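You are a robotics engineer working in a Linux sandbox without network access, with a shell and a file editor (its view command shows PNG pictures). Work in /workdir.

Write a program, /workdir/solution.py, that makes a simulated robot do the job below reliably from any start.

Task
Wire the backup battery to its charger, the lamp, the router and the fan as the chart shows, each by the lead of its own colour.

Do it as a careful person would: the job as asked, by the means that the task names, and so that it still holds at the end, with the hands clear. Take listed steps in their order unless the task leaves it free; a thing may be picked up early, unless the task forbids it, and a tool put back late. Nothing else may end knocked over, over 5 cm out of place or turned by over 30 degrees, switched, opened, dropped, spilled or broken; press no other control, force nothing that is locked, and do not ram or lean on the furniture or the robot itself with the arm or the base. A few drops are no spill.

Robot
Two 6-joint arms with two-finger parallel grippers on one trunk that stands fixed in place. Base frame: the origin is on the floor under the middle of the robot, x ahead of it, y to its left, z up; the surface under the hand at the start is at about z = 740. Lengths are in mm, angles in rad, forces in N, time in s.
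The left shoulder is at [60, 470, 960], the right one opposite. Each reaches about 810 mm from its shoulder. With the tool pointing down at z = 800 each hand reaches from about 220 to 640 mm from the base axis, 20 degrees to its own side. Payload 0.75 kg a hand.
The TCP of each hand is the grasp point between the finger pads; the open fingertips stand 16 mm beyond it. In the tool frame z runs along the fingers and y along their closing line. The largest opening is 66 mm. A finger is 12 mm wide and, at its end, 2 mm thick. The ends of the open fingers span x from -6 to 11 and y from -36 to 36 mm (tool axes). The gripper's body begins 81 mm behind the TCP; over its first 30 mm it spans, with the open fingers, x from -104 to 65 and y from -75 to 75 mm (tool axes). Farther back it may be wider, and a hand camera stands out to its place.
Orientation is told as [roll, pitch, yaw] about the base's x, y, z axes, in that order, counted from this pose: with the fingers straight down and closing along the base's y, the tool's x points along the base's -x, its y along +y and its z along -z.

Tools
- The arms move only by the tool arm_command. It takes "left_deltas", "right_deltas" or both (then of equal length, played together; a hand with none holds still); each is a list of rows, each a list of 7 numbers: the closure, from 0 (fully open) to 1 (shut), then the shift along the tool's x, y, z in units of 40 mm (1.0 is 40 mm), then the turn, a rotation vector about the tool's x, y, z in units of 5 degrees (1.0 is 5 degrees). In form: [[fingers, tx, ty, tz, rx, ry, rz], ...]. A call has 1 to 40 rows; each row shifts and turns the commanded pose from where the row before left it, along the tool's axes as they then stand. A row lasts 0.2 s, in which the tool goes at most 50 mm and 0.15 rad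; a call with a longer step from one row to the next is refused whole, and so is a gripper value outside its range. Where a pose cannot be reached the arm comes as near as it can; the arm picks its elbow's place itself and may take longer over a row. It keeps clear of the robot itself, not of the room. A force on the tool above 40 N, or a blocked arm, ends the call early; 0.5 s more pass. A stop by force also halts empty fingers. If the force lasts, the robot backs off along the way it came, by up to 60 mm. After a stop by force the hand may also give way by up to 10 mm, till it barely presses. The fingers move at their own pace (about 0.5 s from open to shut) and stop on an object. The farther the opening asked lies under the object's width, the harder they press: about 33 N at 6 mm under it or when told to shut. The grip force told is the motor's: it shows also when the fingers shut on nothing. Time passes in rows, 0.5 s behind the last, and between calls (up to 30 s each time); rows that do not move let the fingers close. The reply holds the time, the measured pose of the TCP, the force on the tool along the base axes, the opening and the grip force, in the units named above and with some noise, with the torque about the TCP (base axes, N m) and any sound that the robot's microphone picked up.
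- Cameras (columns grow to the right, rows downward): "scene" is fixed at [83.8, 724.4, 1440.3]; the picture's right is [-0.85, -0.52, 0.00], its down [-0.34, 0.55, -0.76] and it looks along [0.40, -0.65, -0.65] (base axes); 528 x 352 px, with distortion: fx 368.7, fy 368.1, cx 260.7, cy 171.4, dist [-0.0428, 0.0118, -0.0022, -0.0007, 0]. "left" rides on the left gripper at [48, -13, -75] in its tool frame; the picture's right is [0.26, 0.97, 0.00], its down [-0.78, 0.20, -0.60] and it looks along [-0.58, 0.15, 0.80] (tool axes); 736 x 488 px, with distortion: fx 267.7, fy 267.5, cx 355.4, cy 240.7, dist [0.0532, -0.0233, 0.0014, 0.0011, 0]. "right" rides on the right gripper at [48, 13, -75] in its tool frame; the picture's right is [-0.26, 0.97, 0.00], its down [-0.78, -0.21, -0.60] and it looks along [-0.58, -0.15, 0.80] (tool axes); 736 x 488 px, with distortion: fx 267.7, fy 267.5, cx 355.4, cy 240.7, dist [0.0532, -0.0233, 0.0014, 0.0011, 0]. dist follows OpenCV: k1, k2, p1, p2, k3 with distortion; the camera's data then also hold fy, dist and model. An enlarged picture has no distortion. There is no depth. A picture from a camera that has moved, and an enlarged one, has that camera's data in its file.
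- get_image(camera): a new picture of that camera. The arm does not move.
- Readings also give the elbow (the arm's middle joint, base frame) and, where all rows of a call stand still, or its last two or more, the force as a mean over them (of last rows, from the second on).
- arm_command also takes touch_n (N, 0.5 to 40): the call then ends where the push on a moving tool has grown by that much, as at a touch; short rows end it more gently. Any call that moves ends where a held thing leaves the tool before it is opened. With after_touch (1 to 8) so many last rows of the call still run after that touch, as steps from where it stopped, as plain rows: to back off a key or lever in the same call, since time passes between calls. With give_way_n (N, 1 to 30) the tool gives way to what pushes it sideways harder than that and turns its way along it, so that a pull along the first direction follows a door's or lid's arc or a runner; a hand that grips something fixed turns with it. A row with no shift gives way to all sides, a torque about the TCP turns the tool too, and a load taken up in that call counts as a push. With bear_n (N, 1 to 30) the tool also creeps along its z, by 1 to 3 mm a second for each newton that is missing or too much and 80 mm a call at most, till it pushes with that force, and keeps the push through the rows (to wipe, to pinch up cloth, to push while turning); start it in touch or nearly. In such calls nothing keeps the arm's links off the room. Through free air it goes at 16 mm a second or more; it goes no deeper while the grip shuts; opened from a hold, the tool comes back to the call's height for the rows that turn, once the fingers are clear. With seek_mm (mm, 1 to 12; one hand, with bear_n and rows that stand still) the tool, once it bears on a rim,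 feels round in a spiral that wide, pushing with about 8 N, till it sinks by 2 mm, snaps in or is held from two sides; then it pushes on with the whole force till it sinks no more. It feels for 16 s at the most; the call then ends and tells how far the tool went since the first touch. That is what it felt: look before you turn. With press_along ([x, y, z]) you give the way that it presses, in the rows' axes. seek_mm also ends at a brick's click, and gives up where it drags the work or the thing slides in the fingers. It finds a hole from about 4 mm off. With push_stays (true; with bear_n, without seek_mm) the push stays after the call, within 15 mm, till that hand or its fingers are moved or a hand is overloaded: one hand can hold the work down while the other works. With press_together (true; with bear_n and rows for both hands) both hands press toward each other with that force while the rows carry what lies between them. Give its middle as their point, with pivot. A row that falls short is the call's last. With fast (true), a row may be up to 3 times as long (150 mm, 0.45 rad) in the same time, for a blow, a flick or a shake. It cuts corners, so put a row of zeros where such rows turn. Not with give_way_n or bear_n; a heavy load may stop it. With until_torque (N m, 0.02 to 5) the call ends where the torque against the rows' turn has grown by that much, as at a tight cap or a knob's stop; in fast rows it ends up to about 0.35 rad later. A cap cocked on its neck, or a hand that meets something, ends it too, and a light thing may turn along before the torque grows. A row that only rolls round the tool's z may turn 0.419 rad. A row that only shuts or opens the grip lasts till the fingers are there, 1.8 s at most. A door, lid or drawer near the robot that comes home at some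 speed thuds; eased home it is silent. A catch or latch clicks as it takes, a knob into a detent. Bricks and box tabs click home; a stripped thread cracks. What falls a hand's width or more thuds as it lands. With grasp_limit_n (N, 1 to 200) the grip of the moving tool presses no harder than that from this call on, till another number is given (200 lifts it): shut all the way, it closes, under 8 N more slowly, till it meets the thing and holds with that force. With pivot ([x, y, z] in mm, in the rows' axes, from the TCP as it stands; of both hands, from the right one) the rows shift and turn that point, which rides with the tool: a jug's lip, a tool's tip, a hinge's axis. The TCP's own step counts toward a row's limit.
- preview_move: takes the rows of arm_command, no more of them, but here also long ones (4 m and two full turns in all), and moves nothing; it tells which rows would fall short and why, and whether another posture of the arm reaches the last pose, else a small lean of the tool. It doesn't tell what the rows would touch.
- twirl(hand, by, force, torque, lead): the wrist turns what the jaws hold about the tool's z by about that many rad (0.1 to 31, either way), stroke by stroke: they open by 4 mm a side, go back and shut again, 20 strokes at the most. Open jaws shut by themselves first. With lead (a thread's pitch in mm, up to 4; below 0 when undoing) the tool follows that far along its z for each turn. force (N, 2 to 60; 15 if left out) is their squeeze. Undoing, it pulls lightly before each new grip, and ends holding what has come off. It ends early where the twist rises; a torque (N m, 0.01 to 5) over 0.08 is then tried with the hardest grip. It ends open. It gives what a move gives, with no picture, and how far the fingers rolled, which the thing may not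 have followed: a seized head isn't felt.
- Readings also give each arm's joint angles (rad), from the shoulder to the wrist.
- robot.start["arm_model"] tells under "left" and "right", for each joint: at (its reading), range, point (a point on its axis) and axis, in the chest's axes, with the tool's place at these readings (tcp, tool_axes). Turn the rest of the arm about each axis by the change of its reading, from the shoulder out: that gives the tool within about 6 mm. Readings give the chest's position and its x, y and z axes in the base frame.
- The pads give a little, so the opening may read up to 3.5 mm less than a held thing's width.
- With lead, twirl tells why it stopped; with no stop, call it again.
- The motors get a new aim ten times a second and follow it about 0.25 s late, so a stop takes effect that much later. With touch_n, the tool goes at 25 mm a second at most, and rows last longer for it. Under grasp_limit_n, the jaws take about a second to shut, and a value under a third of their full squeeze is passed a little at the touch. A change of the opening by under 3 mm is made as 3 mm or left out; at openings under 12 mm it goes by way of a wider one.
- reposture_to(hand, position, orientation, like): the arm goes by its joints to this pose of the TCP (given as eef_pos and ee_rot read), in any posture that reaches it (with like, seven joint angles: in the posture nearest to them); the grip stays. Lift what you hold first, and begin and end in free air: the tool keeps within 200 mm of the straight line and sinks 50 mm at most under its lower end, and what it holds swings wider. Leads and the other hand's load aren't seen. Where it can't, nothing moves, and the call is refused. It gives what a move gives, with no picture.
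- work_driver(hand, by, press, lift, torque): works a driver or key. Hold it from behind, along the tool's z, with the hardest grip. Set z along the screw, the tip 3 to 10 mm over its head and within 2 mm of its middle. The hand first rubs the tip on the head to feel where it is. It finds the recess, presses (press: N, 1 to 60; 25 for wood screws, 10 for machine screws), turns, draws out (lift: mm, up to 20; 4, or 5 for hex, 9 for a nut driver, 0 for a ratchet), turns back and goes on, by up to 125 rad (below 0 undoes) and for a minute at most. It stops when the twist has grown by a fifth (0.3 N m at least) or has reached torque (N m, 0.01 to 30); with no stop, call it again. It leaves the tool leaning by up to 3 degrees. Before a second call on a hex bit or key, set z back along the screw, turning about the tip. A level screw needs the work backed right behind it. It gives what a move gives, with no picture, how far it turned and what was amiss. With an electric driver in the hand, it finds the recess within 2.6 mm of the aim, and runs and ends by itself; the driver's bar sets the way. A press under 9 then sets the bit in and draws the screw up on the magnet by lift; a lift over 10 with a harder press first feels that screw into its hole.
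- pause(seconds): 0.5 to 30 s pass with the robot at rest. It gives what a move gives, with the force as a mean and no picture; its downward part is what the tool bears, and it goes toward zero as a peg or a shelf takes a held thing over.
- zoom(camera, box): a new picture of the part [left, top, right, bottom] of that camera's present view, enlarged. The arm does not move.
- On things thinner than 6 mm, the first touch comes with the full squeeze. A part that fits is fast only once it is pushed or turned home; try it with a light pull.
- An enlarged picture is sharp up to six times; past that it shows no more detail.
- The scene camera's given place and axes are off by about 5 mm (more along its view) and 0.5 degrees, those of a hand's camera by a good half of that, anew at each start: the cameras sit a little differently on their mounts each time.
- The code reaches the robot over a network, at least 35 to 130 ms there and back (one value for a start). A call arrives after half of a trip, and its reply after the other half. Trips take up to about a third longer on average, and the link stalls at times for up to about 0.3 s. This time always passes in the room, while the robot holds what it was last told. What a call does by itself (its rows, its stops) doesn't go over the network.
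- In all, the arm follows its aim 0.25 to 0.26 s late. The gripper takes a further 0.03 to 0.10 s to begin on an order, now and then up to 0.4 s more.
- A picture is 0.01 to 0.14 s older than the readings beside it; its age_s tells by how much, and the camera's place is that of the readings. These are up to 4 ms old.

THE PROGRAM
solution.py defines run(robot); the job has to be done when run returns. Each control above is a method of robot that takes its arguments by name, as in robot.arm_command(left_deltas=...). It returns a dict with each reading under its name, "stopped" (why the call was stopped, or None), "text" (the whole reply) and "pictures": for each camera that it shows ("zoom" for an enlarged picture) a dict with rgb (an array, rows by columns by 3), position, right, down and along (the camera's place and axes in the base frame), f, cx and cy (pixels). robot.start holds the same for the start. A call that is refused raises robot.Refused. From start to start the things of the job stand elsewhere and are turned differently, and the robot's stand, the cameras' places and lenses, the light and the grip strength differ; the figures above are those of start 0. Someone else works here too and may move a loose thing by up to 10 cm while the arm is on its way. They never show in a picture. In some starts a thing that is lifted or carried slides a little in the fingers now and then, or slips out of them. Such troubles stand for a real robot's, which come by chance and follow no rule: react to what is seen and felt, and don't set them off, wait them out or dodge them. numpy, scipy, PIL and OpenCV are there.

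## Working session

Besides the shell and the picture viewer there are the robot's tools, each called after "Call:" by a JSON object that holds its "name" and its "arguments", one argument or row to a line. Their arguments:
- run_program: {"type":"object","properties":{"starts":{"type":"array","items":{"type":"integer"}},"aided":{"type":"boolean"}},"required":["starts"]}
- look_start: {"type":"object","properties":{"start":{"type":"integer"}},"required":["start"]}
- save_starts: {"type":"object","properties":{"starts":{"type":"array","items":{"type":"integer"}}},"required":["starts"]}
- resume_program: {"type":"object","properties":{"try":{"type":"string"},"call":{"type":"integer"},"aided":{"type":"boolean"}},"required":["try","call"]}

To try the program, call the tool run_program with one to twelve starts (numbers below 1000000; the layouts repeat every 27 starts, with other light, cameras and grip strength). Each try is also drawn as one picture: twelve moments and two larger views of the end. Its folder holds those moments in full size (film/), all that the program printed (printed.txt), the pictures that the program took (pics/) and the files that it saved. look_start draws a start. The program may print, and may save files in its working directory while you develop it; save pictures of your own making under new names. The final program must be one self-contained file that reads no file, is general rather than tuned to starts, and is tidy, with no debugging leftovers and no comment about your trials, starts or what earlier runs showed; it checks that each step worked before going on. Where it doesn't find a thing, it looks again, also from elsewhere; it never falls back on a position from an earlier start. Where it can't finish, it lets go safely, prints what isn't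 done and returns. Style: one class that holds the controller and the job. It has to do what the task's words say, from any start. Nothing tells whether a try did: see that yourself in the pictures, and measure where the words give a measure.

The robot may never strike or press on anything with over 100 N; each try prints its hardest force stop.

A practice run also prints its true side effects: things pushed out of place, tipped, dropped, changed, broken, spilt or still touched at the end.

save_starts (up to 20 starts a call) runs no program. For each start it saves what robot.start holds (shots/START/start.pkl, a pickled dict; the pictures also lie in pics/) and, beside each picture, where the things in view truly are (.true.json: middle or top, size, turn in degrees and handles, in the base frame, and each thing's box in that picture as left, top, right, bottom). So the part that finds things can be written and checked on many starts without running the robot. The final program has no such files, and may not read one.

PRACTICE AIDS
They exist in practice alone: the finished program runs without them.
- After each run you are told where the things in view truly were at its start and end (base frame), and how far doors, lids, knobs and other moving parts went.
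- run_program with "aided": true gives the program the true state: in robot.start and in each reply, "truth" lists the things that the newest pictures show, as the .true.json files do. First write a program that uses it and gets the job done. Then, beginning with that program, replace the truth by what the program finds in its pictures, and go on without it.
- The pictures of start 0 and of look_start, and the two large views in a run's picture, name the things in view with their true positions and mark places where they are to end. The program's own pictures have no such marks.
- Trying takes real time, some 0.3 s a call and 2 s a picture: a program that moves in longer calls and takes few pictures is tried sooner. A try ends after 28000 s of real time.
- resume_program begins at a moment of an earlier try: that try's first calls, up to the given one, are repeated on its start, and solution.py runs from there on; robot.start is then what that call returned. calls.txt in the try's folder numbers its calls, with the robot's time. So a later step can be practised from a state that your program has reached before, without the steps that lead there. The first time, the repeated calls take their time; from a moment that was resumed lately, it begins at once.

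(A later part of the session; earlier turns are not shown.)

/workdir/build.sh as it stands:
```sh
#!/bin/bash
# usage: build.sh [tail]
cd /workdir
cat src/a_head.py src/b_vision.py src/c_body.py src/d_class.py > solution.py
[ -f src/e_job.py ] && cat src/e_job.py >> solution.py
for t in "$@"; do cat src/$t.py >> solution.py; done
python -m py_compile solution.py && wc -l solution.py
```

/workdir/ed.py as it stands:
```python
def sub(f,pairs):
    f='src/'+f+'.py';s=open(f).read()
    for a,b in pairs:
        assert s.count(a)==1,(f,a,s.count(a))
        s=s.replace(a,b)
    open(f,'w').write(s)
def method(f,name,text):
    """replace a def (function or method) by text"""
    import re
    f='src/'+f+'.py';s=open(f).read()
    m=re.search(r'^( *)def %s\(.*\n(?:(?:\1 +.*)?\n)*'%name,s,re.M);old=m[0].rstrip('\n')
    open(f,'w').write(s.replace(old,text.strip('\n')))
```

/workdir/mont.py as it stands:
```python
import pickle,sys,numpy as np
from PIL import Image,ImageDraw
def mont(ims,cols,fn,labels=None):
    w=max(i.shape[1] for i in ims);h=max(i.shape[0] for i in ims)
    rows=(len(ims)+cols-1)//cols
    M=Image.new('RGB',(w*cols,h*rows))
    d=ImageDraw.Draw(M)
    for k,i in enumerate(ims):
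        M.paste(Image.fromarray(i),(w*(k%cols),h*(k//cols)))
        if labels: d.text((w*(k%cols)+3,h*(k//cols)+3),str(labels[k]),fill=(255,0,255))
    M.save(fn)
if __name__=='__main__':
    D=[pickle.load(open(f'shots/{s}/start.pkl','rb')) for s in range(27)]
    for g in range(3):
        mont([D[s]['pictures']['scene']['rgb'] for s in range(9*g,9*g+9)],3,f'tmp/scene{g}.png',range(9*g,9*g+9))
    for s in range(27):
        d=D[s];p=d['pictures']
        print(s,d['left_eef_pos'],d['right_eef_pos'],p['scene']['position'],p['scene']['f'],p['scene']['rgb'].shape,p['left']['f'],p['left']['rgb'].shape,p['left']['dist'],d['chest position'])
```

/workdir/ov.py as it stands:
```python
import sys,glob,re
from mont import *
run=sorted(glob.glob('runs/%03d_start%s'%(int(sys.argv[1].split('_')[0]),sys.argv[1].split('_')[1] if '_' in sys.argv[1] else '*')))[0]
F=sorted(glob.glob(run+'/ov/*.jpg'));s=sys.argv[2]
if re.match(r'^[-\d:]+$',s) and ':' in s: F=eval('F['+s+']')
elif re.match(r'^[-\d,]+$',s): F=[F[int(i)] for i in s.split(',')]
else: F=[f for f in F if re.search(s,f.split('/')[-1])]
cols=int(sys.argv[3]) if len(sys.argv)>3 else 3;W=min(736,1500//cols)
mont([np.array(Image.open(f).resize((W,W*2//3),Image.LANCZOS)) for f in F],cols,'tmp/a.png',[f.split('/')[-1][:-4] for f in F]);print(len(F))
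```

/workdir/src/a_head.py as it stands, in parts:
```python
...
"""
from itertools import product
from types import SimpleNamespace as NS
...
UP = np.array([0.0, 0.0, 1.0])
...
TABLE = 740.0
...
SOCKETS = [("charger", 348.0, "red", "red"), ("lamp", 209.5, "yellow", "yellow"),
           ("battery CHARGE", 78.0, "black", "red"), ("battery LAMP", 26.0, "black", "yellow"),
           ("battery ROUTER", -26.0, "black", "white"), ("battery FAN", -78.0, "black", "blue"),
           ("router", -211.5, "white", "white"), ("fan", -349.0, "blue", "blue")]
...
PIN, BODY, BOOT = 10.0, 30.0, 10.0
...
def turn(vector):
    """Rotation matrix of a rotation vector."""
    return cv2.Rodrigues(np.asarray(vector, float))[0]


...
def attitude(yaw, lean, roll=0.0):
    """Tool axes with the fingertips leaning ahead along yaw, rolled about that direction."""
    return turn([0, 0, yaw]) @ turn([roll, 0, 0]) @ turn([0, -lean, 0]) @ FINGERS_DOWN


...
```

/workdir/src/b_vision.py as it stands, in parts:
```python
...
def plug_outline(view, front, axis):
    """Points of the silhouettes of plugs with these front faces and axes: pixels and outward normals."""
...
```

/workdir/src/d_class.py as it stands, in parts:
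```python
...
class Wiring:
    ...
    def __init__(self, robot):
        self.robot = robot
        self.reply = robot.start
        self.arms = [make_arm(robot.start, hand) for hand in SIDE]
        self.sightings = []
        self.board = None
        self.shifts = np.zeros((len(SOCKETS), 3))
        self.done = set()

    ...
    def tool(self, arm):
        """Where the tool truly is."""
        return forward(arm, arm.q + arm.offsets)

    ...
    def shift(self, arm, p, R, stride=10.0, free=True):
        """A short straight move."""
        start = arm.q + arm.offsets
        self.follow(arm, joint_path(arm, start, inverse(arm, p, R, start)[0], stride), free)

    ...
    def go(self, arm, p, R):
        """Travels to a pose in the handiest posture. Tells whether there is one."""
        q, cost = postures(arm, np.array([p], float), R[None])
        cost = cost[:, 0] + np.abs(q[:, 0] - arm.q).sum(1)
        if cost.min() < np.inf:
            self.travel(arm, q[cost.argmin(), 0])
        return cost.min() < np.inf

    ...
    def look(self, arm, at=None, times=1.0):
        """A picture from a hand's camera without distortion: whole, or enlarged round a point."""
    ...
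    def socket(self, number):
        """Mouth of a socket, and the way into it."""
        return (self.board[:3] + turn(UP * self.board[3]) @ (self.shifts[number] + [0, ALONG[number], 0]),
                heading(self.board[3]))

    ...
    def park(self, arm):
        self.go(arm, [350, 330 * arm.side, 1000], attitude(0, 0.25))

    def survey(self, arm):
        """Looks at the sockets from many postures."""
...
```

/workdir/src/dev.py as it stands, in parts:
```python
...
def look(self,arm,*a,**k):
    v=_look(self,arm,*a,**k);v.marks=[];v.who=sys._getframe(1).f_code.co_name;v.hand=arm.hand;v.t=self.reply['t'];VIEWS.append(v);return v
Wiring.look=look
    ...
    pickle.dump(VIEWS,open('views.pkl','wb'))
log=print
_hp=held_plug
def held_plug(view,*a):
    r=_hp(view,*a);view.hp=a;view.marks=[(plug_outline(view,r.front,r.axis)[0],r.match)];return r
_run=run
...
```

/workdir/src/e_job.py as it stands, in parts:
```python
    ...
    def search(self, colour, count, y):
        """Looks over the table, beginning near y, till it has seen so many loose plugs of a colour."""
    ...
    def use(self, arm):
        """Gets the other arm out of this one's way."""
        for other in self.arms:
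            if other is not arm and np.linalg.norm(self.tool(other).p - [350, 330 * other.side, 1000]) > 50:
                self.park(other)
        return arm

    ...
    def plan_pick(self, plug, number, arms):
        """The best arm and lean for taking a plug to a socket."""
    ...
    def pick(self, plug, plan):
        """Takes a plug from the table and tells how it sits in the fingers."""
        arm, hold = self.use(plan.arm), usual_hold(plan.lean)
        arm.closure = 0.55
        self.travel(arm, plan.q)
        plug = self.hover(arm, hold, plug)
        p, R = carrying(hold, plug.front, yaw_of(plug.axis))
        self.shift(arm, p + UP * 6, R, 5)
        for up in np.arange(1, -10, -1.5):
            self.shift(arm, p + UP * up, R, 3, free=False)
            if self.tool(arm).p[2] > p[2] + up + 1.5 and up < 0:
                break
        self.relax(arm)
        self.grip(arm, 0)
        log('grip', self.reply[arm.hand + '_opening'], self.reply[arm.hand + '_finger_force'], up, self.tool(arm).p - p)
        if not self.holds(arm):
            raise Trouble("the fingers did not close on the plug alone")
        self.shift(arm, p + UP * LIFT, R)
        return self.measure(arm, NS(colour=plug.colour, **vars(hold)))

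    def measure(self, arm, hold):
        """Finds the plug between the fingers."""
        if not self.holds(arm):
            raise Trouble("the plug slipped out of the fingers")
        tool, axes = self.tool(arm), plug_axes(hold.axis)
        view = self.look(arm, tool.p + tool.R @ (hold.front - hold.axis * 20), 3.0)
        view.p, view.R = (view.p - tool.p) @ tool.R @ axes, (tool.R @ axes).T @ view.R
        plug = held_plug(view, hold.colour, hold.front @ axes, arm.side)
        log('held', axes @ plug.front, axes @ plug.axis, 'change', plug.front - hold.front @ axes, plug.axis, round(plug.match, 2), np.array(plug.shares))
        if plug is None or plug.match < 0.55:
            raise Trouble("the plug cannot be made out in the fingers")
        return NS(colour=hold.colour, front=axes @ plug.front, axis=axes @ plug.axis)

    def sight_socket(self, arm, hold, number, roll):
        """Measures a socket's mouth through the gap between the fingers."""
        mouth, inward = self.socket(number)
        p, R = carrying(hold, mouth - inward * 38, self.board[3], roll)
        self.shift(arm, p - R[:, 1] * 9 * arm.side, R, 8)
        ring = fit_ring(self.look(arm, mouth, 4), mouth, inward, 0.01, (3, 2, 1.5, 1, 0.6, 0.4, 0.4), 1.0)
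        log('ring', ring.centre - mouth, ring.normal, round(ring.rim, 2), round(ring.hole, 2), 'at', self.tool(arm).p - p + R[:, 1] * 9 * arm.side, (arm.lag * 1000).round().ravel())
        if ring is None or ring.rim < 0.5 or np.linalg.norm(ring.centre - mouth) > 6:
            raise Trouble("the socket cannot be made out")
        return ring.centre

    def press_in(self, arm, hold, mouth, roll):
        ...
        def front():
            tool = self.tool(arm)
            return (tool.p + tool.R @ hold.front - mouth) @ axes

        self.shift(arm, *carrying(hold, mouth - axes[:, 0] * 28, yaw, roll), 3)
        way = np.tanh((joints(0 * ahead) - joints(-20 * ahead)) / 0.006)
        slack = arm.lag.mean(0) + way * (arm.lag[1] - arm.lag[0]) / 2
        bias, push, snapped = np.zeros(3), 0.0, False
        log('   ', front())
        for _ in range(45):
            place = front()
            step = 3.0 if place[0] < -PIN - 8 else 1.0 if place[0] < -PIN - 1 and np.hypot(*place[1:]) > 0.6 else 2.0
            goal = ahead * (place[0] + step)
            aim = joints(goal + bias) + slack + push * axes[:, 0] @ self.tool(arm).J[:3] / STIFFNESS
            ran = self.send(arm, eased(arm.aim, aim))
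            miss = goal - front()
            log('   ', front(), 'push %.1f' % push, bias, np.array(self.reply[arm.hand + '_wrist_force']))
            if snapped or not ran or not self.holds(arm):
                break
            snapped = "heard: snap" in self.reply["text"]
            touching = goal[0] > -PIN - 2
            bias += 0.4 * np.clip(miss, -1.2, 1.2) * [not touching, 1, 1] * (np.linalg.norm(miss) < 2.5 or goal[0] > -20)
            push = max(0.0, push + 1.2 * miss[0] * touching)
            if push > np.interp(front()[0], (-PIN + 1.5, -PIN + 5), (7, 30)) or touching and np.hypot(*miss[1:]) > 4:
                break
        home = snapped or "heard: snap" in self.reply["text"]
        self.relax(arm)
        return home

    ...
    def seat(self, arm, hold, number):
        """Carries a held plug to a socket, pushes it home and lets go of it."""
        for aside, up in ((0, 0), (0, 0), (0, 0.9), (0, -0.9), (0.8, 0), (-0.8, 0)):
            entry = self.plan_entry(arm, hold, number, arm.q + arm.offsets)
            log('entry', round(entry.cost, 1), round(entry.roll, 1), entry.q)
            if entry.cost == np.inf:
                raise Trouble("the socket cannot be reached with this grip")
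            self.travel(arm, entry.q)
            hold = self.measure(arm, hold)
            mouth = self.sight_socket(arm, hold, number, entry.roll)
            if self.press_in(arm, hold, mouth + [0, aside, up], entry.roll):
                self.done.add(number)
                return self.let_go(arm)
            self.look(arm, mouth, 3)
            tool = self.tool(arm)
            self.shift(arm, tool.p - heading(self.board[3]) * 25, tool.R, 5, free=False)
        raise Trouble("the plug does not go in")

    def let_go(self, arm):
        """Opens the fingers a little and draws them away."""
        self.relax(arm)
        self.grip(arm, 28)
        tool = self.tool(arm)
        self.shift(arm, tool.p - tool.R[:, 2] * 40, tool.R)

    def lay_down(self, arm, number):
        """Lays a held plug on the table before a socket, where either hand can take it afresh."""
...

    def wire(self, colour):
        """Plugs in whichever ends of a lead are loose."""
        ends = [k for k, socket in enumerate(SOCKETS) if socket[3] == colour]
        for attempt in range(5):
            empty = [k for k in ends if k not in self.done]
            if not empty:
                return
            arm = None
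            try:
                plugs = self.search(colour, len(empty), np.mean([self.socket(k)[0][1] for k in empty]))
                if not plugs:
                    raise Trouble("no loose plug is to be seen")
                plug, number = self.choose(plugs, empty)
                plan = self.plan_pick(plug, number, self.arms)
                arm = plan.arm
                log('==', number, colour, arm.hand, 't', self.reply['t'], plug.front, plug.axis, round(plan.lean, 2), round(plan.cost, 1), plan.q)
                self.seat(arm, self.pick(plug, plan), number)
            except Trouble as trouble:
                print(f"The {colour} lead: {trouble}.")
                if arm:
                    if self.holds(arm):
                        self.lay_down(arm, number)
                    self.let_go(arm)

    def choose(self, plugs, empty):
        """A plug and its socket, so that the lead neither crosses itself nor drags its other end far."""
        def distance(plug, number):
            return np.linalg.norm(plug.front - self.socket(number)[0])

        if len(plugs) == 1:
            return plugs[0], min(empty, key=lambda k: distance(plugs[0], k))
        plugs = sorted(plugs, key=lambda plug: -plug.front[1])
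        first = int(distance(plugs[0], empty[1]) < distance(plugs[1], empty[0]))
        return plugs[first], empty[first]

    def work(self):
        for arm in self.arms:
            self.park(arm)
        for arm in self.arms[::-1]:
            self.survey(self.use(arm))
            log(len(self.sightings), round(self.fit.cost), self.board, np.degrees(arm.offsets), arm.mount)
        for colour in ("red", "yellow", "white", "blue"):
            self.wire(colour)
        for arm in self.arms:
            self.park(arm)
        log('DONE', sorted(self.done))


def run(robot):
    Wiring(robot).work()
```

```bash
cd /workdir && python - <<'E'
from ed import *
sub('e_job',[('''        for up in np.arange(1, -10, -1.5):
            self.shift(arm, p + UP * up, R, 3, free=False)
            if self.tool(arm).p[2] > p[2] + up + 1.5 and up < 0:
                break
''','''        for up in np.arange(3, -10, -1.5):
            self.shift(arm, p + UP * up, R, 3, free=False)
            if self.tool(arm).p[2] > p[2] + up + 2.2 and up < 1:
                break
'''),('self.shift(arm, p + UP * 6, R, 5)','self.shift(arm, p + UP * 8, R, 5)'),
('''            step = 3.0 if place[0] < -PIN - 8 else 1.0 if place[0] < -PIN - 1 and np.hypot(*place[1:]) > 0.6 else 2.0
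''','''            step = 3.0 if place[0] < -PIN - 8 else 1.0 if place[0] < -PIN - 1 and np.hypot(*place[1:]) > 0.6 else 2.0
'''),
('''            if push > np.interp(front()[0], (-PIN + 1.5, -PIN + 5), (7, 30)) or touching and np.hypot(*miss[1:]) > 4:
                break
''','''            astray = front()[0] > 3 or touching and np.hypot(*miss[1:]) > 4
            if astray or push > np.interp(front()[0], (-PIN + 1, -PIN + 3), (13, 32)):
                break
'''),
('''        log('held', axes @ plug.front, axes @ plug.axis, 'change', plug.front - hold.front @ axes, plug.axis, round(plug.match, 2), np.array(plug.shares))
''','''        log('held', plug and (axes @ plug.front, 'change', plug.front - hold.front @ axes, plug.axis, round(plug.match, 2)))
'''),
('''        log('ring', ring.centre - mouth, ring.normal, round(ring.rim, 2), round(ring.hole, 2), 'at', self.tool(arm).p - p + R[:, 1] * 9 * arm.side, (arm.lag * 1000).round().ravel())
''','''        log('ring', ring and (ring.centre - mouth, round(ring.rim, 2), round(ring.hole, 2)))
'''),
('''                return self.let_go(arm)
''','''                self.let_go(arm)
                log(end='', file=self.look(arm, mouth, 2) and None)
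                return
'''),
('''            self.look(arm, mouth, 3)
''','''            log('>> miss', number, file=self.look(arm, mouth, 3) and None)
'''),
])
method('e_job','wire','''
    def wire(self, colour):
        """Plugs in whichever ends of a lead are loose."""
        failures = 0
        while failures < 4:
            empty = [k for k, socket in enumerate(SOCKETS) if socket[3] == colour and k not in self.done]
            if not empty:
                return
            number = empty[0]
            try:
                plugs = self.search(colour, len(empty), np.mean([self.socket(k)[0][1] for k in empty]))
                if not plugs:
                    return print(f"The {colour} lead: no loose plug is to be seen.")
                plug, number = self.choose(plugs, empty)
                plan = self.plan_pick(plug, number, self.arms)
                log('==', number, colour, plan.arm.hand, 't', self.reply['t'], plug.front, plug.axis, round(plan.lean, 2), round(plan.cost, 1), plan.q)
                self.seat(plan.arm, self.pick(plug, plan), number)
            except self.troubles as trouble:
                print(f"The {colour} lead: {trouble}.")
                failures += 1
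                self.free_hands(number)

    def free_hands(self, number):
        """Puts down whatever a hand still holds, and lifts the hands off the table."""
        for arm in self.arms:
            if arm.closure == 1 and self.reply[arm.hand + "_opening"] > 1.5:
                with suppress(*self.troubles):
                    self.lay_down(arm, number)
            if arm.closure == 1 or self.tool(arm).p[2] < TABLE + 60:
                with suppress(*self.troubles):
                    self.let_go(arm)

    def inspect(self):
        for along in (280, 52, -52, -280):
            spot = self.board[:3] + turn(UP * self.board[3]) @ [-75, along, 135]
            arm = self.use(self.arms[int(spot[1] < 0)])
            if self.go(arm, spot, attitude(self.board[3], 0.35)):
                view = self.look(arm)
                view.sockets = [self.socket(k) for k in range(8)]
''')
method('e_job','work','''
    def work(self):
        for arm in self.arms:
            self.park(arm)
        for arm in self.arms[::-1]:
            self.survey(self.use(arm))
            log(len(self.sightings), self.board, np.degrees(arm.offsets), arm.mount)
        for colour in ("red", "yellow", "white", "blue"):
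            self.wire(colour)
        self.inspect()
        for arm in self.arms:
            self.park(arm)
        log('DONE', sorted(self.done))
''')
sub('a_head',[('from itertools','from contextlib import suppress\nfrom itertools')])
sub('d_class',[('        self.reply = robot.start\n','        self.troubles = (Trouble, robot.Refused)\n        self.reply = robot.start\n')])
sub('dev',[('log=print\n','''def log(*a,**k):
    print(*[y for x in a for y in (x if isinstance(x,tuple) else [x])],**k)
'''),("view.marks=[(plug_outline(view,r.front,r.axis)[0],r.match)];return r","view.marks=[(plug_outline(view,r.front,r.axis)[0],r.match)] if r else [];return r"),
("v.t=self.reply['t'];","v.t=self.reply['t'];v.tool=self.tool(arm);v.done=set(self.done);v.sockets=None if self.board is None else [self.socket(k) for k in range(8)];")])
E
./build.sh dev
```

```text
1048 solution.py
```

Call:
{"name": "run_program", "arguments": {
  "starts": [0,1,3,6,9,10,12,16]
}}

```text
start 0: the program ran to its end; ended at 724 s after 480 calls; force stops 0; side effects: none; picture: runs/017_start0/film.png
truly, at the start (base frame, mm): red lead middle [292.0, 312.0, 742.0]; red plug middle [421.0, 456.0, 746.0], turned -95.0 degrees; red plug middle [393.0, 147.0, 746.0], turned -95.0 degrees; yellow lead middle [353.0, 338.0, 743.0]; yellow plug middle [464.0, 399.0, 746.0], turned -110.0 degrees; yellow plug middle [398.0, 220.0, 746.0], turned -110.0 degrees; white lead middle [362.0, -144.0, 743.0]; white plug middle [417.0, -257.0, 746.0], turned -105.0 degrees; white plug middle [467.0, -74.0, 746.0], turned -105.0 degrees; blue lead middle [345.0, -153.0, 742.0]; blue plug middle [492.0, -279.0, 746.0], turned -77.0 degrees; blue plug middle [425.0, 23.0, 746.0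], turned -78.0 degrees
truly, at the end (base frame, mm): red lead middle [418.0, 284.0, 754.0]; red plug middle [525.0, 435.0, 782.0], turned -88.0 degrees; red plug middle [533.0, 162.0, 781.0], turned -86.0 degrees; yellow lead middle [449.0, 199.0, 770.0]; yellow plug middle [529.0, 295.0, 782.0], turned -89.0 degrees; yellow plug middle [535.0, 111.0, 782.0], turned -88.0 degrees; white lead middle [489.0, -37.0, 792.0]; white plug middle [542.0, -127.0, 782.0], turned -88.0 degrees; white plug middle [536.0, 59.0, 781.0], turned -90.0 degrees; blue lead middle [420.0, -128.0, 753.0]; blue plug middle [546.0, -265.0, 781.0], turned -87.0 degrees; blue plug middle [538.0, 7.0, 781.0], turned -88.0 degrees
>> miss 1
>> refused it found no way there; nothing moved [ 0.83  0.82  1.38  0.68  0.23 -0.57] [ 0.91  0.71  1.65  1.55
>> refused it found no way there; nothing moved [ 0.46  0.44  2.01 -0.39  0.24  0.63] [ 0.36  0.42  2.19 -0.88
DONE [0, 1, 2, 3, 4, 5, 6, 7]

start 1: the program ran to its end; ended at 771 s after 512 calls; force stops 2, the hardest at 40 N; side effects: none; picture: runs/017_start1/film.png
truly, at the start (base frame, mm): red lead middle [286.0, 64.0, 743.0]; red plug middle [359.0, 244.0, 747.0], turned -75.0 degrees; red plug middle [436.0, -57.0, 746.0], turned -76.0 degrees; yellow lead middle [323.0, 195.0, 743.0]; yellow plug middle [356.0, 316.0, 746.0], turned -65.0 degrees; yellow plug middle [438.0, 145.0, 746.0], turned -64.0 degrees; white lead middle [345.0, -222.0, 743.0]; white plug middle [387.0, -342.0, 746.0], turned -111.0 degrees; white plug middle [456.0, -165.0, 746.0], turned -112.0 degrees; blue lead middle [330.0, -284.0, 742.0]; blue plug middle [468.0, -422.0, 746.0], turned -82.0 degrees; blue plug middle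 [425.0, -115.0, 746.0], turned -82.0 degrees
truly, at the end (base frame, mm): red lead middle [371.0, 183.0, 757.0]; red plug middle [475.0, 334.0, 782.0], turned -83.0 degrees; red plug middle [507.0, 63.0, 782.0], turned -82.0 degrees; yellow lead middle [323.0, 195.0, 743.0]; yellow plug middle [356.0, 316.0, 747.0], turned -65.0 degrees; yellow plug middle [438.0, 145.0, 746.0], turned -64.0 degrees; white lead middle [483.0, -132.0, 774.0]; white plug middle [541.0, -224.0, 782.0], turned -84.0 degrees; white plug middle [519.0, -40.0, 782.0], turned -83.0 degrees; blue lead middle [421.0, -240.0, 753.0]; blue plug middle [557.0, -362.0, 782.0], turned -82.0 degrees; blue plug middle [525.0, -91.0, 781.0], turned -85.0 degrees
   >> t=137 stopped in row 3 (right hand): the force on the tool passed its limit at 40 N (the readings are fr
>> miss 2
The red lead: the socket cannot be made out.
   >> t=226 stopped in row 3 (right hand): the force on the tool passed its limit at 40 N (the readings are fr
>> miss 0
The yellow lead: the plug is not where it was seen.
The yellow lead: the plug is not where it was seen.
The yellow lead: the plug is not where it was seen.
The yellow lead: the plug is not where it was seen.
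The blue lead: the plug is not where it was seen.
>> miss 5
DONE [0, 2, 4, 5, 6, 7]

start 3: the program ran to its end; ended at 760 s after 510 calls; force stops 0; side effects: none; picture: runs/017_start3/film.png
truly, at the start (base frame, mm): red lead middle [306.0, 176.0, 743.0]; red plug middle [414.0, 347.0, 746.0], turned -84.0 degrees; red plug middle [448.0, 39.0, 746.0], turned -84.0 degrees; yellow lead middle [261.0, 145.0, 743.0]; yellow plug middle [366.0, 216.0, 746.0], turned -105.0 degrees; yellow plug middle [316.0, 32.0, 746.0], turned -105.0 degrees; white lead middle [273.0, -83.0, 744.0]; white plug middle [306.0, -203.0, 746.0], turned -114.0 degrees; white plug middle [391.0, -31.0, 746.0], turned -113.0 degrees; blue lead middle [250.0, -234.0, 742.0]; blue plug middle [379.0, -393.0, 746.0], turned -96.0 degrees; blue plug middle [362.0, -86.0, 746.0], turned -87.0 degrees
truly, at the end (base frame, mm): red lead middle [403.0, 207.0, 758.0]; red plug middle [517.0, 324.0, 782.0], turned -97.0 degrees; red plug middle [488.0, 53.0, 782.0], turned -96.0 degrees; yellow lead middle [411.0, 106.0, 765.0]; yellow plug middle [503.0, 185.0, 782.0], turned -96.0 degrees; yellow plug middle [483.0, 2.0, 781.0], turned -97.0 degrees; white lead middle [418.0, -140.0, 778.0]; white plug middle [457.0, -234.0, 781.0], turned -97.0 degrees; white plug middle [477.0, -50.0, 782.0], turned -95.0 degrees; blue lead middle [337.0, -228.0, 755.0]; blue plug middle [442.0, -372.0, 782.0], turned -96.0 degrees; blue plug middle [472.0, -101.0, 782.0], turned -97.0 degrees
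>> miss 1
DONE [0, 1, 2, 3, 4, 5, 6, 7]

start 6: the program ran to its end; ended at 702 s after 452 calls; force stops 0; side effects: none; picture: runs/017_start6/film.png
truly, at the start (base frame, mm): red lead middle [326.0, 338.0, 743.0]; red plug middle [423.0, 503.0, 746.0], turned -83.0 degrees; red plug middle [456.0, 195.0, 746.0], turned -84.0 degrees; yellow lead middle [290.0, 302.0, 743.0]; yellow plug middle [393.0, 376.0, 746.0], turned -100.0 degrees; yellow plug middle [351.0, 197.0, 747.0], turned -99.0 degrees; white lead middle [366.0, 4.0, 743.0]; white plug middle [445.0, -94.0, 746.0], turned -92.0 degrees; white plug middle [452.0, 96.0, 746.0], turned -92.0 degrees; blue lead middle [332.0, -193.0, 743.0]; blue plug middle [478.0, -320.0, 746.0], turned -78.0 degrees; blue plug middle [412.0, -17.0, 747.0], turned -78.0 degrees
truly, at the end (base frame, mm): red lead middle [359.0, 302.0, 756.0]; red plug middle [461.0, 454.0, 782.0], turned -84.0 degrees; red plug middle [489.0, 183.0, 782.0], turned -83.0 degrees; yellow lead middle [403.0, 214.0, 767.0]; yellow plug middle [476.0, 315.0, 782.0], turned -85.0 degrees; yellow plug middle [495.0, 132.0, 782.0], turned -84.0 degrees; white lead middle [428.0, -21.0, 767.0]; white plug middle [520.0, -105.0, 782.0], turned -84.0 degrees; white plug middle [500.0, 80.0, 781.0], turned -84.0 degrees; blue lead middle [399.0, -118.0, 755.0]; blue plug middle [534.0, -242.0, 781.0], turned -82.0 degrees; blue plug middle [506.0, 28.0, 782.0], turned -84.0 degrees
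DONE [0, 1, 2, 3, 4, 5, 6, 7]

start 9: the program ran to its end; ended at 621 s after 429 calls; force stops 1, the hardest at 40 N; side effects: none; picture: runs/017_start9/film.png
truly, at the start (base frame, mm): red lead middle [351.0, -1.0, 742.0]; red plug middle [457.0, 162.0, 746.0], turned -80.0 degrees; red plug middle [481.0, -144.0, 746.0], turned -91.0 degrees; yellow lead middle [358.0, 49.0, 743.0]; yellow plug middle [451.0, 126.0, 746.0], turned -102.0 degrees; yellow plug middle [429.0, -57.0, 746.0], turned -100.0 degrees; white lead middle [387.0, -294.0, 743.0]; white plug middle [445.0, -406.0, 746.0], turned -104.0 degrees; white plug middle [490.0, -221.0, 746.0], turned -104.0 degrees; blue lead middle [330.0, -359.0, 742.0]; blue plug middle [473.0, -490.0, 746.0], turned -79.0 degrees; blue plug middle [415.0, -185.0, 746.0], turned -79.0 degrees
truly, at the end (base frame, mm): red lead middle [427.0, 106.0, 755.0]; red plug middle [553.0, 235.0, 782.0], turned -94.0 degrees; red plug middle [538.0, -37.0, 782.0], turned -93.0 degrees; yellow lead middle [457.0, 6.0, 767.0]; yellow plug middle [545.0, 95.0, 781.0], turned -94.0 degrees; yellow plug middle [535.0, -89.0, 782.0], turned -93.0 degrees; white lead middle [469.0, -237.0, 781.0]; white plug middle [521.0, -326.0, 782.0], turned -94.0 degrees; white plug middle [532.0, -141.0, 782.0], turned -94.0 degrees; blue lead middle [400.0, -322.0, 755.0]; blue plug middle [513.0, -464.0, 782.0], turned -93.0 degrees; blue plug middle [528.0, -193.0, 781.0], turned -93.0 degrees
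   >> t=330 stopped in row 3 (right hand): the force on the tool passed its limit at 40 N (the readings are fr
DONE [0, 1, 2, 3, 4, 5, 6, 7]

start 10: the program ran to its end; ended at 865 s after 567 calls; force stops 0; side effects: none; picture: runs/017_start10/film.png
truly, at the start (base frame, mm): red lead middle [341.0, 249.0, 742.0]; red plug middle [450.0, 410.0, 746.0], turned -87.0 degrees; red plug middle [464.0, 100.0, 746.0], turned -85.0 degrees; yellow lead middle [297.0, 167.0, 744.0]; yellow plug middle [414.0, 200.0, 746.0], turned -127.0 degrees; yellow plug middle [314.0, 38.0, 746.0], turned -126.0 degrees; white lead middle [282.0, -187.0, 743.0]; white plug middle [353.0, -290.0, 746.0], turned -96.0 degrees; white plug middle [375.0, -102.0, 746.0], turned -97.0 degrees; blue lead middle [263.0, -181.0, 742.0]; blue plug middle [355.0, -351.0, 746.0], turned -98.0 degrees; blue plug middle [400.0, -44.0, 746.0], turned -98.0 degrees
truly, at the end (base frame, mm): red lead middle [404.0, 235.0, 755.0]; red plug middle [537.0, 358.0, 782.0], turned -96.0 degrees; red plug middle [510.0, 88.0, 781.0], turned -96.0 degrees; yellow lead middle [433.0, 136.0, 768.0]; yellow plug middle [523.0, 219.0, 782.0], turned -95.0 degrees; yellow plug middle [505.0, 36.0, 781.0], turned -96.0 degrees; white lead middle [421.0, -117.0, 785.0]; white plug middle [481.0, -201.0, 782.0], turned -95.0 degrees; white plug middle [499.0, -16.0, 782.0], turned -95.0 degrees; blue lead middle [360.0, -195.0, 755.0]; blue plug middle [467.0, -338.0, 781.0], turned -96.0 degrees; blue plug middle [495.0, -68.0, 782.0], turned -94.0 degrees
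>> miss 4
>> miss 4
The white lead: the socket cannot be made out.
The blue lead: the plug cannot be made out in the fingers.
DONE [0, 1, 2, 3, 4, 5, 6, 7]

start 12: the program ran to its end; ended at 598 s after 394 calls; force stops 0; side effects: none; picture: runs/017_start12/film.png
truly, at the start (base frame, mm): red lead middle [280.0, 226.0, 743.0]; red plug middle [366.0, 374.0, 746.0], turned -82.0 degrees; red plug middle [411.0, 67.0, 746.0], turned -82.0 degrees; yellow lead middle [240.0, 265.0, 743.0]; yellow plug middle [359.0, 303.0, 746.0], turned -121.0 degrees; yellow plug middle [261.0, 141.0, 747.0], turned -121.0 degrees; white lead middle [345.0, -87.0, 743.0]; white plug middle [390.0, -205.0, 746.0], turned -110.0 degrees; white plug middle [455.0, -26.0, 746.0], turned -110.0 degrees; blue lead middle [318.0, -137.0, 742.0]; blue plug middle [445.0, -282.0, 746.0], turned -85.0 degrees; blue plug middle [421.0, 26.0, 746.0], turned -85.0 degrees
truly, at the end (base frame, mm): red lead middle [357.0, 320.0, 757.0]; red plug middle [464.0, 453.0, 782.0], turned -85.0 degrees; red plug middle [488.0, 182.0, 782.0], turned -85.0 degrees; yellow lead middle [238.0, 265.0, 743.0]; yellow plug middle [360.0, 303.0, 747.0], turned -121.0 degrees; yellow plug middle [256.0, 140.0, 747.0], turned -122.0 degrees; white lead middle [423.0, -22.0, 768.0]; white plug middle [513.0, -107.0, 782.0], turned -85.0 degrees; white plug middle [497.0, 78.0, 782.0], turned -85.0 degrees; blue lead middle [393.0, -123.0, 755.0]; blue plug middle [525.0, -244.0, 782.0], turned -85.0 degrees; blue plug middle [501.0, 27.0, 782.0], turned -85.0 degrees
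   >> t=227 left hand out of reach, approached as far as the arm can: row 5 (row 5: the arm would meet the rob
The yellow lead: the arm did not follow.
   >> t=245 left hand out of reach, approached as far as the arm can: row 5 (row 5: the arm would meet the rob
The yellow lead: the arm did not follow.
   >> t=263 left hand out of reach, approached as far as the arm can: row 5 (row 5: the arm would meet the rob
The yellow lead: the arm did not follow.
   >> t=281 left hand out of reach, approached as far as the arm can: row 6 (row 6: the arm would meet the rob
The yellow lead: the arm did not follow.
DONE [0, 2, 4, 5, 6, 7]

start 16: the program ran to its end; ended at 594 s after 380 calls; force stops 0; side effects: none; picture: runs/017_start16/film.png
truly, at the start (base frame, mm): red lead middle [252.0, 213.0, 742.0]; red plug middle [359.0, 376.0, 746.0], turned -85.0 degrees; red plug middle [378.0, 66.0, 746.0], turned -83.0 degrees; yellow lead middle [234.0, 149.0, 744.0]; yellow plug middle [354.0, 188.0, 746.0], turned -121.0 degrees; yellow plug middle [256.0, 25.0, 746.0], turned -121.0 degrees; white lead middle [319.0, -85.0, 743.0]; white plug middle [361.0, -204.0, 746.0], turned -112.0 degrees; white plug middle [431.0, -27.0, 746.0], turned -112.0 degrees; blue lead middle [283.0, -267.0, 743.0]; blue plug middle [406.0, -416.0, 746.0], turned -87.0 degrees; blue plug middle [390.0, -107.0, 746.0], turned -87.0 degrees
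truly, at the end (base frame, mm): red lead middle [361.0, 222.0, 756.0]; red plug middle [489.0, 354.0, 782.0], turned -90.0 degrees; red plug middle [486.0, 82.0, 781.0], turned -91.0 degrees; yellow lead middle [237.0, 150.0, 744.0]; yellow plug middle [356.0, 187.0, 747.0], turned -124.0 degrees; yellow plug middle [256.0, 26.0, 746.0], turned -121.0 degrees; white lead middle [402.0, -115.0, 765.0]; white plug middle [483.0, -208.0, 782.0], turned -91.0 degrees; white plug middle [485.0, -22.0, 782.0], turned -91.0 degrees; blue lead middle [362.0, -212.0, 756.0]; blue plug middle [481.0, -347.0, 782.0], turned -90.0 degrees; blue plug middle [484.0, -74.0, 782.0], turned -91.0 degrees
   >> t=237 left hand out of reach, approached as far as the arm can: row 1 (row 1: the arm would meet the rob
The yellow lead: the arm did not follow.
   >> t=256 left hand out of reach, approached as far as the arm can: row 1 (row 1: the arm would meet the rob
The yellow lead: the arm did not follow.
   >> t=275 left hand out of reach, approached as far as the arm can: row 1 (row 1: the arm would meet the rob
The yellow lead: the arm did not follow.
   >> t=295 left hand out of reach, approached as far as the arm can: row 2 (row 2: the arm would meet the rob
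The yellow lead: the arm did not follow.
DONE [0, 2, 4, 5, 6, 7]
```

```bash
cd /workdir && cat > pl.py <<'E'
import re,sys,glob,numpy as np
# compact log: pl.py run start [regex-from] [n]
f=glob.glob('runs/%03d_start%s/log.txt'%(int(sys.argv[1]),sys.argv[2]))[0];out=[];L=[]
for l in open(f):
    m=re.match(r'\s+\[\s*(\S+)\s+(\S+)\s+([^\]\s]+)\s*\] push (\S+) \[.*?\] \[(.*)\]',l)
    if m:
        if float(m[1])>-11.5: out.append('%.1f(%.1f,%.1f)%.0f/%.0f'%(float(m[1]),float(m[2]),float(m[3]),float(m[4]),np.linalg.norm([float(x) for x in m[5].split()])))
    elif 'heard: snap' in l: out.append('SNAP')
    elif l.startswith('    ['): pass
    else:
        if out: L.append('   '+(' '.join(out) if 'SNAP' not in out or len(sys.argv)>5 else 'SNAP '+out[-1]));out=[]
        L.append(re.sub(r'\s+',' ',l.strip())[:260])
i=[k for k,l in enumerate(L) if re.search(sys.argv[3],l)][0] if len(sys.argv)>3 else 0
print('\n'.join(L[i:i+(int(sys.argv[4]) if len(sys.argv)>4 else 999)]))
E
python pl.py 17 1 . 36; python pl.py 17 12 'yellow' 2; python pl.py 17 16 yellow 2; python pl.py 17 10 '== 4' 30;  ls runs/017_start1/ov | sed -n 16,50p | tr '\n' ' '
```

```text
26 [517.94 7.84 781.38 0.15] [-0. -0.48 0.61 6.59 -1.46 0.96] [-0. -0.01 0. -0.18 -0.22 3.36]
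50 [534.43 -10.09 781.72 0.12] [ 0.31 0.23 -0.3 -1.52 -0.43 -1.41] [-0. -0. 0. 0.93 1.1 -0.5 ]
== 2 red right t 74.6 [455.49 -51.81 745.89] [0.97 0.25 0. ] 0.55 3.0 [ 0.95 0.68 1.54 -0.66 0.58 1.19]
hover [454.69 -50.61 746.62] [0.97 0.25 0.01] moved [-0.81 1.25 0.72] 0.96
grip 11.5 33.3 -3.0 [ 1.81 1.48 -0.18]
held [-10.74 -1.13 20.81] change [-1.98 -1.13 0.84] [ 1. -0.01 -0.01] 0.85
entry 2.8 0.4 [ 1.03 0.86 1.28 -0.55 0.41 1.46]
held [-10.06 -1. 19.89] change [-1.07 0.12 0.42] [ 1. 0. -0.] 0.85
ring [ 1.76 0.76 -0.29] 1.0 0.85
   -11.4(0.3,-1.1)0/18 -11.0(0.7,-1.1)1/24 -10.8(1.0,-0.9)2/6 -10.4(1.0,-0.7)4/28 -9.9(1.7,-0.3)6/13 -9.7(1.7,-0.3)8/26 -8.2(0.9,-0.3)10/8 -7.9(1.0,-0.2)11/20 -7.9(1.0,-0.3)13/32 -7.8(0.9,-0.3)15/18 -6.9(0.8,-0.1)17/10 -6.8(0.6,-0.1)19/28 -6.3(0.8,-0.1)21/31 -5.9(0.7,0.1)23/34
>> t=137 stopped in row 3 (right hand): the force on the tool passed its limit at 40 N (the readings are from after the stop); the commanded pose is now the measured one
   -5.8(0.3,0.4)25/11
>> miss 2
entry 3.0 0.4 [ 1.02 0.86 1.27 -0.56 0.42 1.47]
held [-8.7 -0.83 20.93] change [-0.6 0.17 -1.6 ] [ 1. 0.01 -0.09] 0.83
ring [-0.01 0.96 -0.8 ] 0.08 0.0
The red lead: the socket cannot be made out.
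== 2 red right t 165.3 [449.04 -60.46 745.45] [1. 0.1 0.01] 0.55 3.0 [ 0.99 0.69 1.53 -0.7 0.69 1.39]
hover [447.46 -58.8 746.72] [1. 0.09 0. ] moved [-1.58 1.72 1.33] 0.97
grip 11.3 33.0 0.0 [2.65 2.58 3.38]
held [-8.49 -0.97 23.2 ] change [-2.65 -0.97 -2.38] [ 1. 0. -0.02] 0.88
entry 2.7 0.4 [ 1.03 0.85 1.29 -0.59 0.42 1.5 ]
held [-8.64 -0.99 23.49] change [ 0.29 -0.03 -0.17] [1. 0. 0.] 0.89
ring [ 1.77 0.89 -0.03] 1.0 0.74
   SNAP -2.0(0.1,0.9)22/39
>> t=226 stopped in row 3 (right hand): the force on the tool passed its limit at 40 N (the readings are from after the stop); the commanded pose is now the measured one
   -1.7(-0.3,1.1)22/2
== 0 red left t 248.9 [375.71 248.08 746.33] [ 1. 0.06 -0.01] 0.45 0.3 [ 0.83 0.28 2.26 -0.87 0.46 1.66]
hover [375.1 248.44 746.43] [ 1. 0.07 -0.02] moved [-0.6 0.24 0.32] 0.95
grip 11.6 33.3 -3.0 [-6.67 -3.78 -0.72]
held [-20.74 -0.07 22.54] change [ 8.09 -0.07 1.48] [ 1. -0.01 0.04] 0.95
entry 0.1 0.1 [ 0.61 0.29 2.28 -0.85 0.46 1.47]
held [-20.57 -0.08 22.26] change [-0.27 -0.01 0.19] [ 1. 0. -0.] 0.96
ring [-0.04 0.34 0.17] 1.0 0.39
>> miss 0
entry 0.1 0.1 [ 0.61 0.29 2.28 -0.86 0.46 1.48]
== 3 yellow left t 218.3 [262.19 131.32 746.51] [ 0.85 -0.53 -0.01] 0.55 1.0 [ 1.23 0.26 2.35 1.8 -0.34 -1.23]
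>> t=227 left hand out of reach, approached as far as the arm can: row 5 (row 5: the arm would meet the robot's body; short by 4.0 mm and 0.0 rad)
== 3 yellow left t 227.9 [264.2 15.76 746.39] [ 0.85 -0.53 -0.01] 0.55 0.7 [ 1.33 0.5 1.9 2.27 -0.49 -1.64]
>> t=237 left hand out of reach, approached as far as the arm can: row 1 (row 1: the arm would meet the robot's body; short by 4.0 mm and 0.0 rad)
== 4 white right t 440.1 [406.19 -78.16 747.91] [ 0.93 -0.37 -0.02] 0.55 1.0 [ 1.09 0.73 1.43 -0.65 1.03 1.83]
hover [406.21 -76.91 749.45] [ 0.93 -0.38 -0.02] moved [0.07 1.36 1.5 ] 0.98
grip 11.4 33.2 -6.0 [ 0.08 -0.77 -3.54]
held [-13.58 1.6 19.77] change [-0.1 1.6 3.2] [ 1. -0.01 -0.04] 0.82
entry 0.7 0.3 [ 1.06 0.76 1.48 -0.88 0.56 1.93]
held [-13.72 1.59 19.87] change [ 0.17 -0. -0. ] [1. 0. 0.01] 0.93
ring [0.26 0.5 0.54] 0.93 0.79
   -11.1(0.1,-0.7)0/16 -11.0(0.2,-0.8)1/16 -10.8(0.4,-0.7)2/16 -10.1(0.5,-0.3)3/16 -9.7(0.7,-0.5)5/19 -9.7(0.7,-0.6)7/17 -8.9(0.6,-0.2)9/16 -8.6(0.3,-0.2)10/19 -7.7(0.5,0.2)12/22 -7.7(0.6,0.3)14/20 -7.6(0.5,0.2)16/24 -7.4(0.5,0.2)18/18 -7.4(0.6,0.2)21/24 -6.3(0.9,0.2)23/21 -6.3(1.0,0.2)24/19 -6.3(1.0,0.1)27/21 -6.1(1.1,0.2)29/20 -6.0(1.1,0.3)31/24
>> miss 4
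entry 0.6 0.3 [ 1.05 0.76 1.48 -0.87 0.56 1.91]
held [-11.96 1.72 23.86] change [ 0.74 0.13 -4.3 ] [ 0.99 0.01 -0.17] 0.78
ring [0.68 0.65 0.49] 0.75 0.67
   -11.0(0.4,-0.2)0/15 -10.6(0.9,-0.6)1/16 -9.9(1.3,-0.4)3/10 -9.4(1.4,-0.2)4/19 -9.4(1.4,-0.3)6/14 -9.4(1.4,-0.3)9/11 -7.5(0.6,0.8)11/10 -7.5(0.6,0.7)11/15 -7.3(0.6,0.7)14/16 -7.0(0.7,0.9)16/14 -7.0(0.6,0.9)18/14 -6.9(0.8,0.7)20/15 -6.7(0.8,0.7)22/17 -6.7(0.7,0.8)25/16 -6.0(0.8,1.1)27/18 -5.9(0.9,1.0)28/20 -5.6(0.9,1.0)31/20
>> miss 4
entry 0.7 0.3 [ 1.12 0.79 1.5 -1.19 0.66 2.25]
held [-8.83 1.97 26.13] change [-0.72 0.26 -3.8 ] [ 0.98 0.01 -0.18] 0.69
ring [-1.17 1.9 0.37] 0.39 0.12
The white lead: the socket cannot be made out.
== 4 white right t 572.6 [438.43 -84.49 747.6 ] [ 0.92 -0.39 -0.01] 0.55 1.2 [ 1.03 0.77 1.35 2.5 -1.04 -1.37]
hover [438.35 -80.52 748.52] [ 0.92 -0.4 -0.03] moved [-0.04 4.03 1.21] 0.92
grip 11.2 33.2 -6.0 [-0.8 0.13 -3.18]
held [-14.22 1.61 21.01] change [1.09 1.61 2.48] [ 1. -0. -0.02] 0.91
entry 0.7 0.3 [ 1.05 0.76 1.48 2.32 -0.55 -1.27]
held [-14.1 1.62 20.85] change [-0.19 0. 0.07] [ 1. -0. -0.] 0.91
ring [-0.05 3.24 0.44] 0.72 0.76
   SNAP -2.5(0.6,0.9)30/28
== 7 blue right t 657.5 [ 372.44 -352.32 746.57] [ 0.99 -0.15 -0.02] 0.65 1.0 [ 0.69 0.18 2.6 1.36 -0.48 -0.61]
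hover [ 371.86 -348.33 746.43] [ 0.99 -0.14 -0.02] moved [-0.61 3.78 -0.07] 0.94
grip 11.6 32.3 -4.5 [ 1.05 0.72 -2.37]
held [-11.34 1.76 21.81] change [-1.49 1.76 2.46] [ 1. 0. -0.03] 0.9
015_survey_l_71.jpg 016_search_l_74.jpg 017_hover_r_84.jpg 018_measure_r_100.jpg 019_measure_r_103.jpg 020_sight_socket_r_106.jpg 021_seat_r_139.jpg 022_measure_r_143.jpg 023_sight_socket_r_146.jpg 024_search_l_165.jpg 025_hover_r_175.jpg 026_measure_r_188.jpg 027_measure_r_191.jpg 028_sight_socket_r_194.jpg 029_seat_r_233.jpg 030_search_l_240.jpg 031_search_l_242.jpg 032_search_l_245.jpg 033_search_l_248.jpg 034_hover_l_254.jpg 035_measure_l_275.jpg 036_measure_l_278.jpg 037_sight_socket_l_281.jpg 038_seat_l_338.jpg 039_measure_l_342.jpg 040_sight_socket_l_345.jpg 041_seat_l_378.jpg 042_search_l_382.jpg 043_hover_l_388.jpg 044_search_l_396.jpg 045_hover_l_402.jpg 046_search_l_411.jpg 047_hover_l_417.jpg 048_search_l_426.jpg 049_hover_l_431.jpg 
```

```bash
cd /workdir && python pl.py 17 1 'miss 0' 8;  python pl.py 17 1 'ring .-0.04' 2 1 | cut -c1-600; grep -A46 'ring \[-0.04' runs/017_start1/log.txt | head -47 | awk 'NR%4==0' ; python ov.py 17_1 20,21,22,23,42,43 3
```

```text
>> miss 0
entry 0.1 0.1 [ 0.61 0.29 2.28 -0.86 0.46 1.48]
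held [-20.59 0.05 22.26] change [0.02 0.13 0. ] [1. 0.01 0. ] 0.98
ring [-0.05 0.29 0.25] 1.0 0.4
   SNAP 0.6(-0.1,-0.5)12/23
== 1 yellow left t 382.1 [372.82 324.4 746.09] [ 0.9 0.43 -0.01] 0.55 2.1 [ 0.79 0.26 2.37 -1.07 0.6 2.16]
The yellow lead: the plug is not where it was seen.
== 1 yellow left t 396.6 [372.34 324.25 746.48] [ 0.9 0.43 -0.01] 0.55 2.1 [ 0.79 0.25 2.37 -1.07 0.6 2.16]
ring [-0.04 0.34 0.17] 1.0 0.39
>> miss 0
    [-27.24   1.44  -2.53] push 0.0 [0. 0. 0.] [-4.5  2.7  3.9]
    [-27.24   1.44  -2.57] push 0.0 [0. 0. 0.] [-4.8  1.5  4.5]
    [-27.2    1.42  -2.52] push 0.0 [0. 0. 0.] [-5.2  1.7  3.9]
    [-27.2    1.42  -2.52] push 0.0 [0. 0. 0.] [-5.3  1.5  3.6]
    [-27.2    1.42  -2.52] push 0.0 [0. 0. 0.] [-5.   2.3  4.8]
    [-27.12   1.41  -2.51] push 0.0 [0. 0. 0.] [-5.3  2.4  4.9]
    [-27.12   1.41  -2.51] push 0.0 [0. 0. 0.] [-5.3  1.4  4.4]
    [-27.12   1.41  -2.51] push 0.0 [0. 0. 0.] [-5.5  1.9  4. ]
    [-27.12   1.41  -2.51] push 0.0 [0. 0. 0.] [-5.4  2.1  3.8]
    [-27.13   1.33  -2.51] push 0.0 [0. 0. 0.] [-5.5  1.7  4.5]
    [-27.13   1.33  -2.51] push 0.0 [0. 0. 0.] [-4.9  2.   2.7]
6
```

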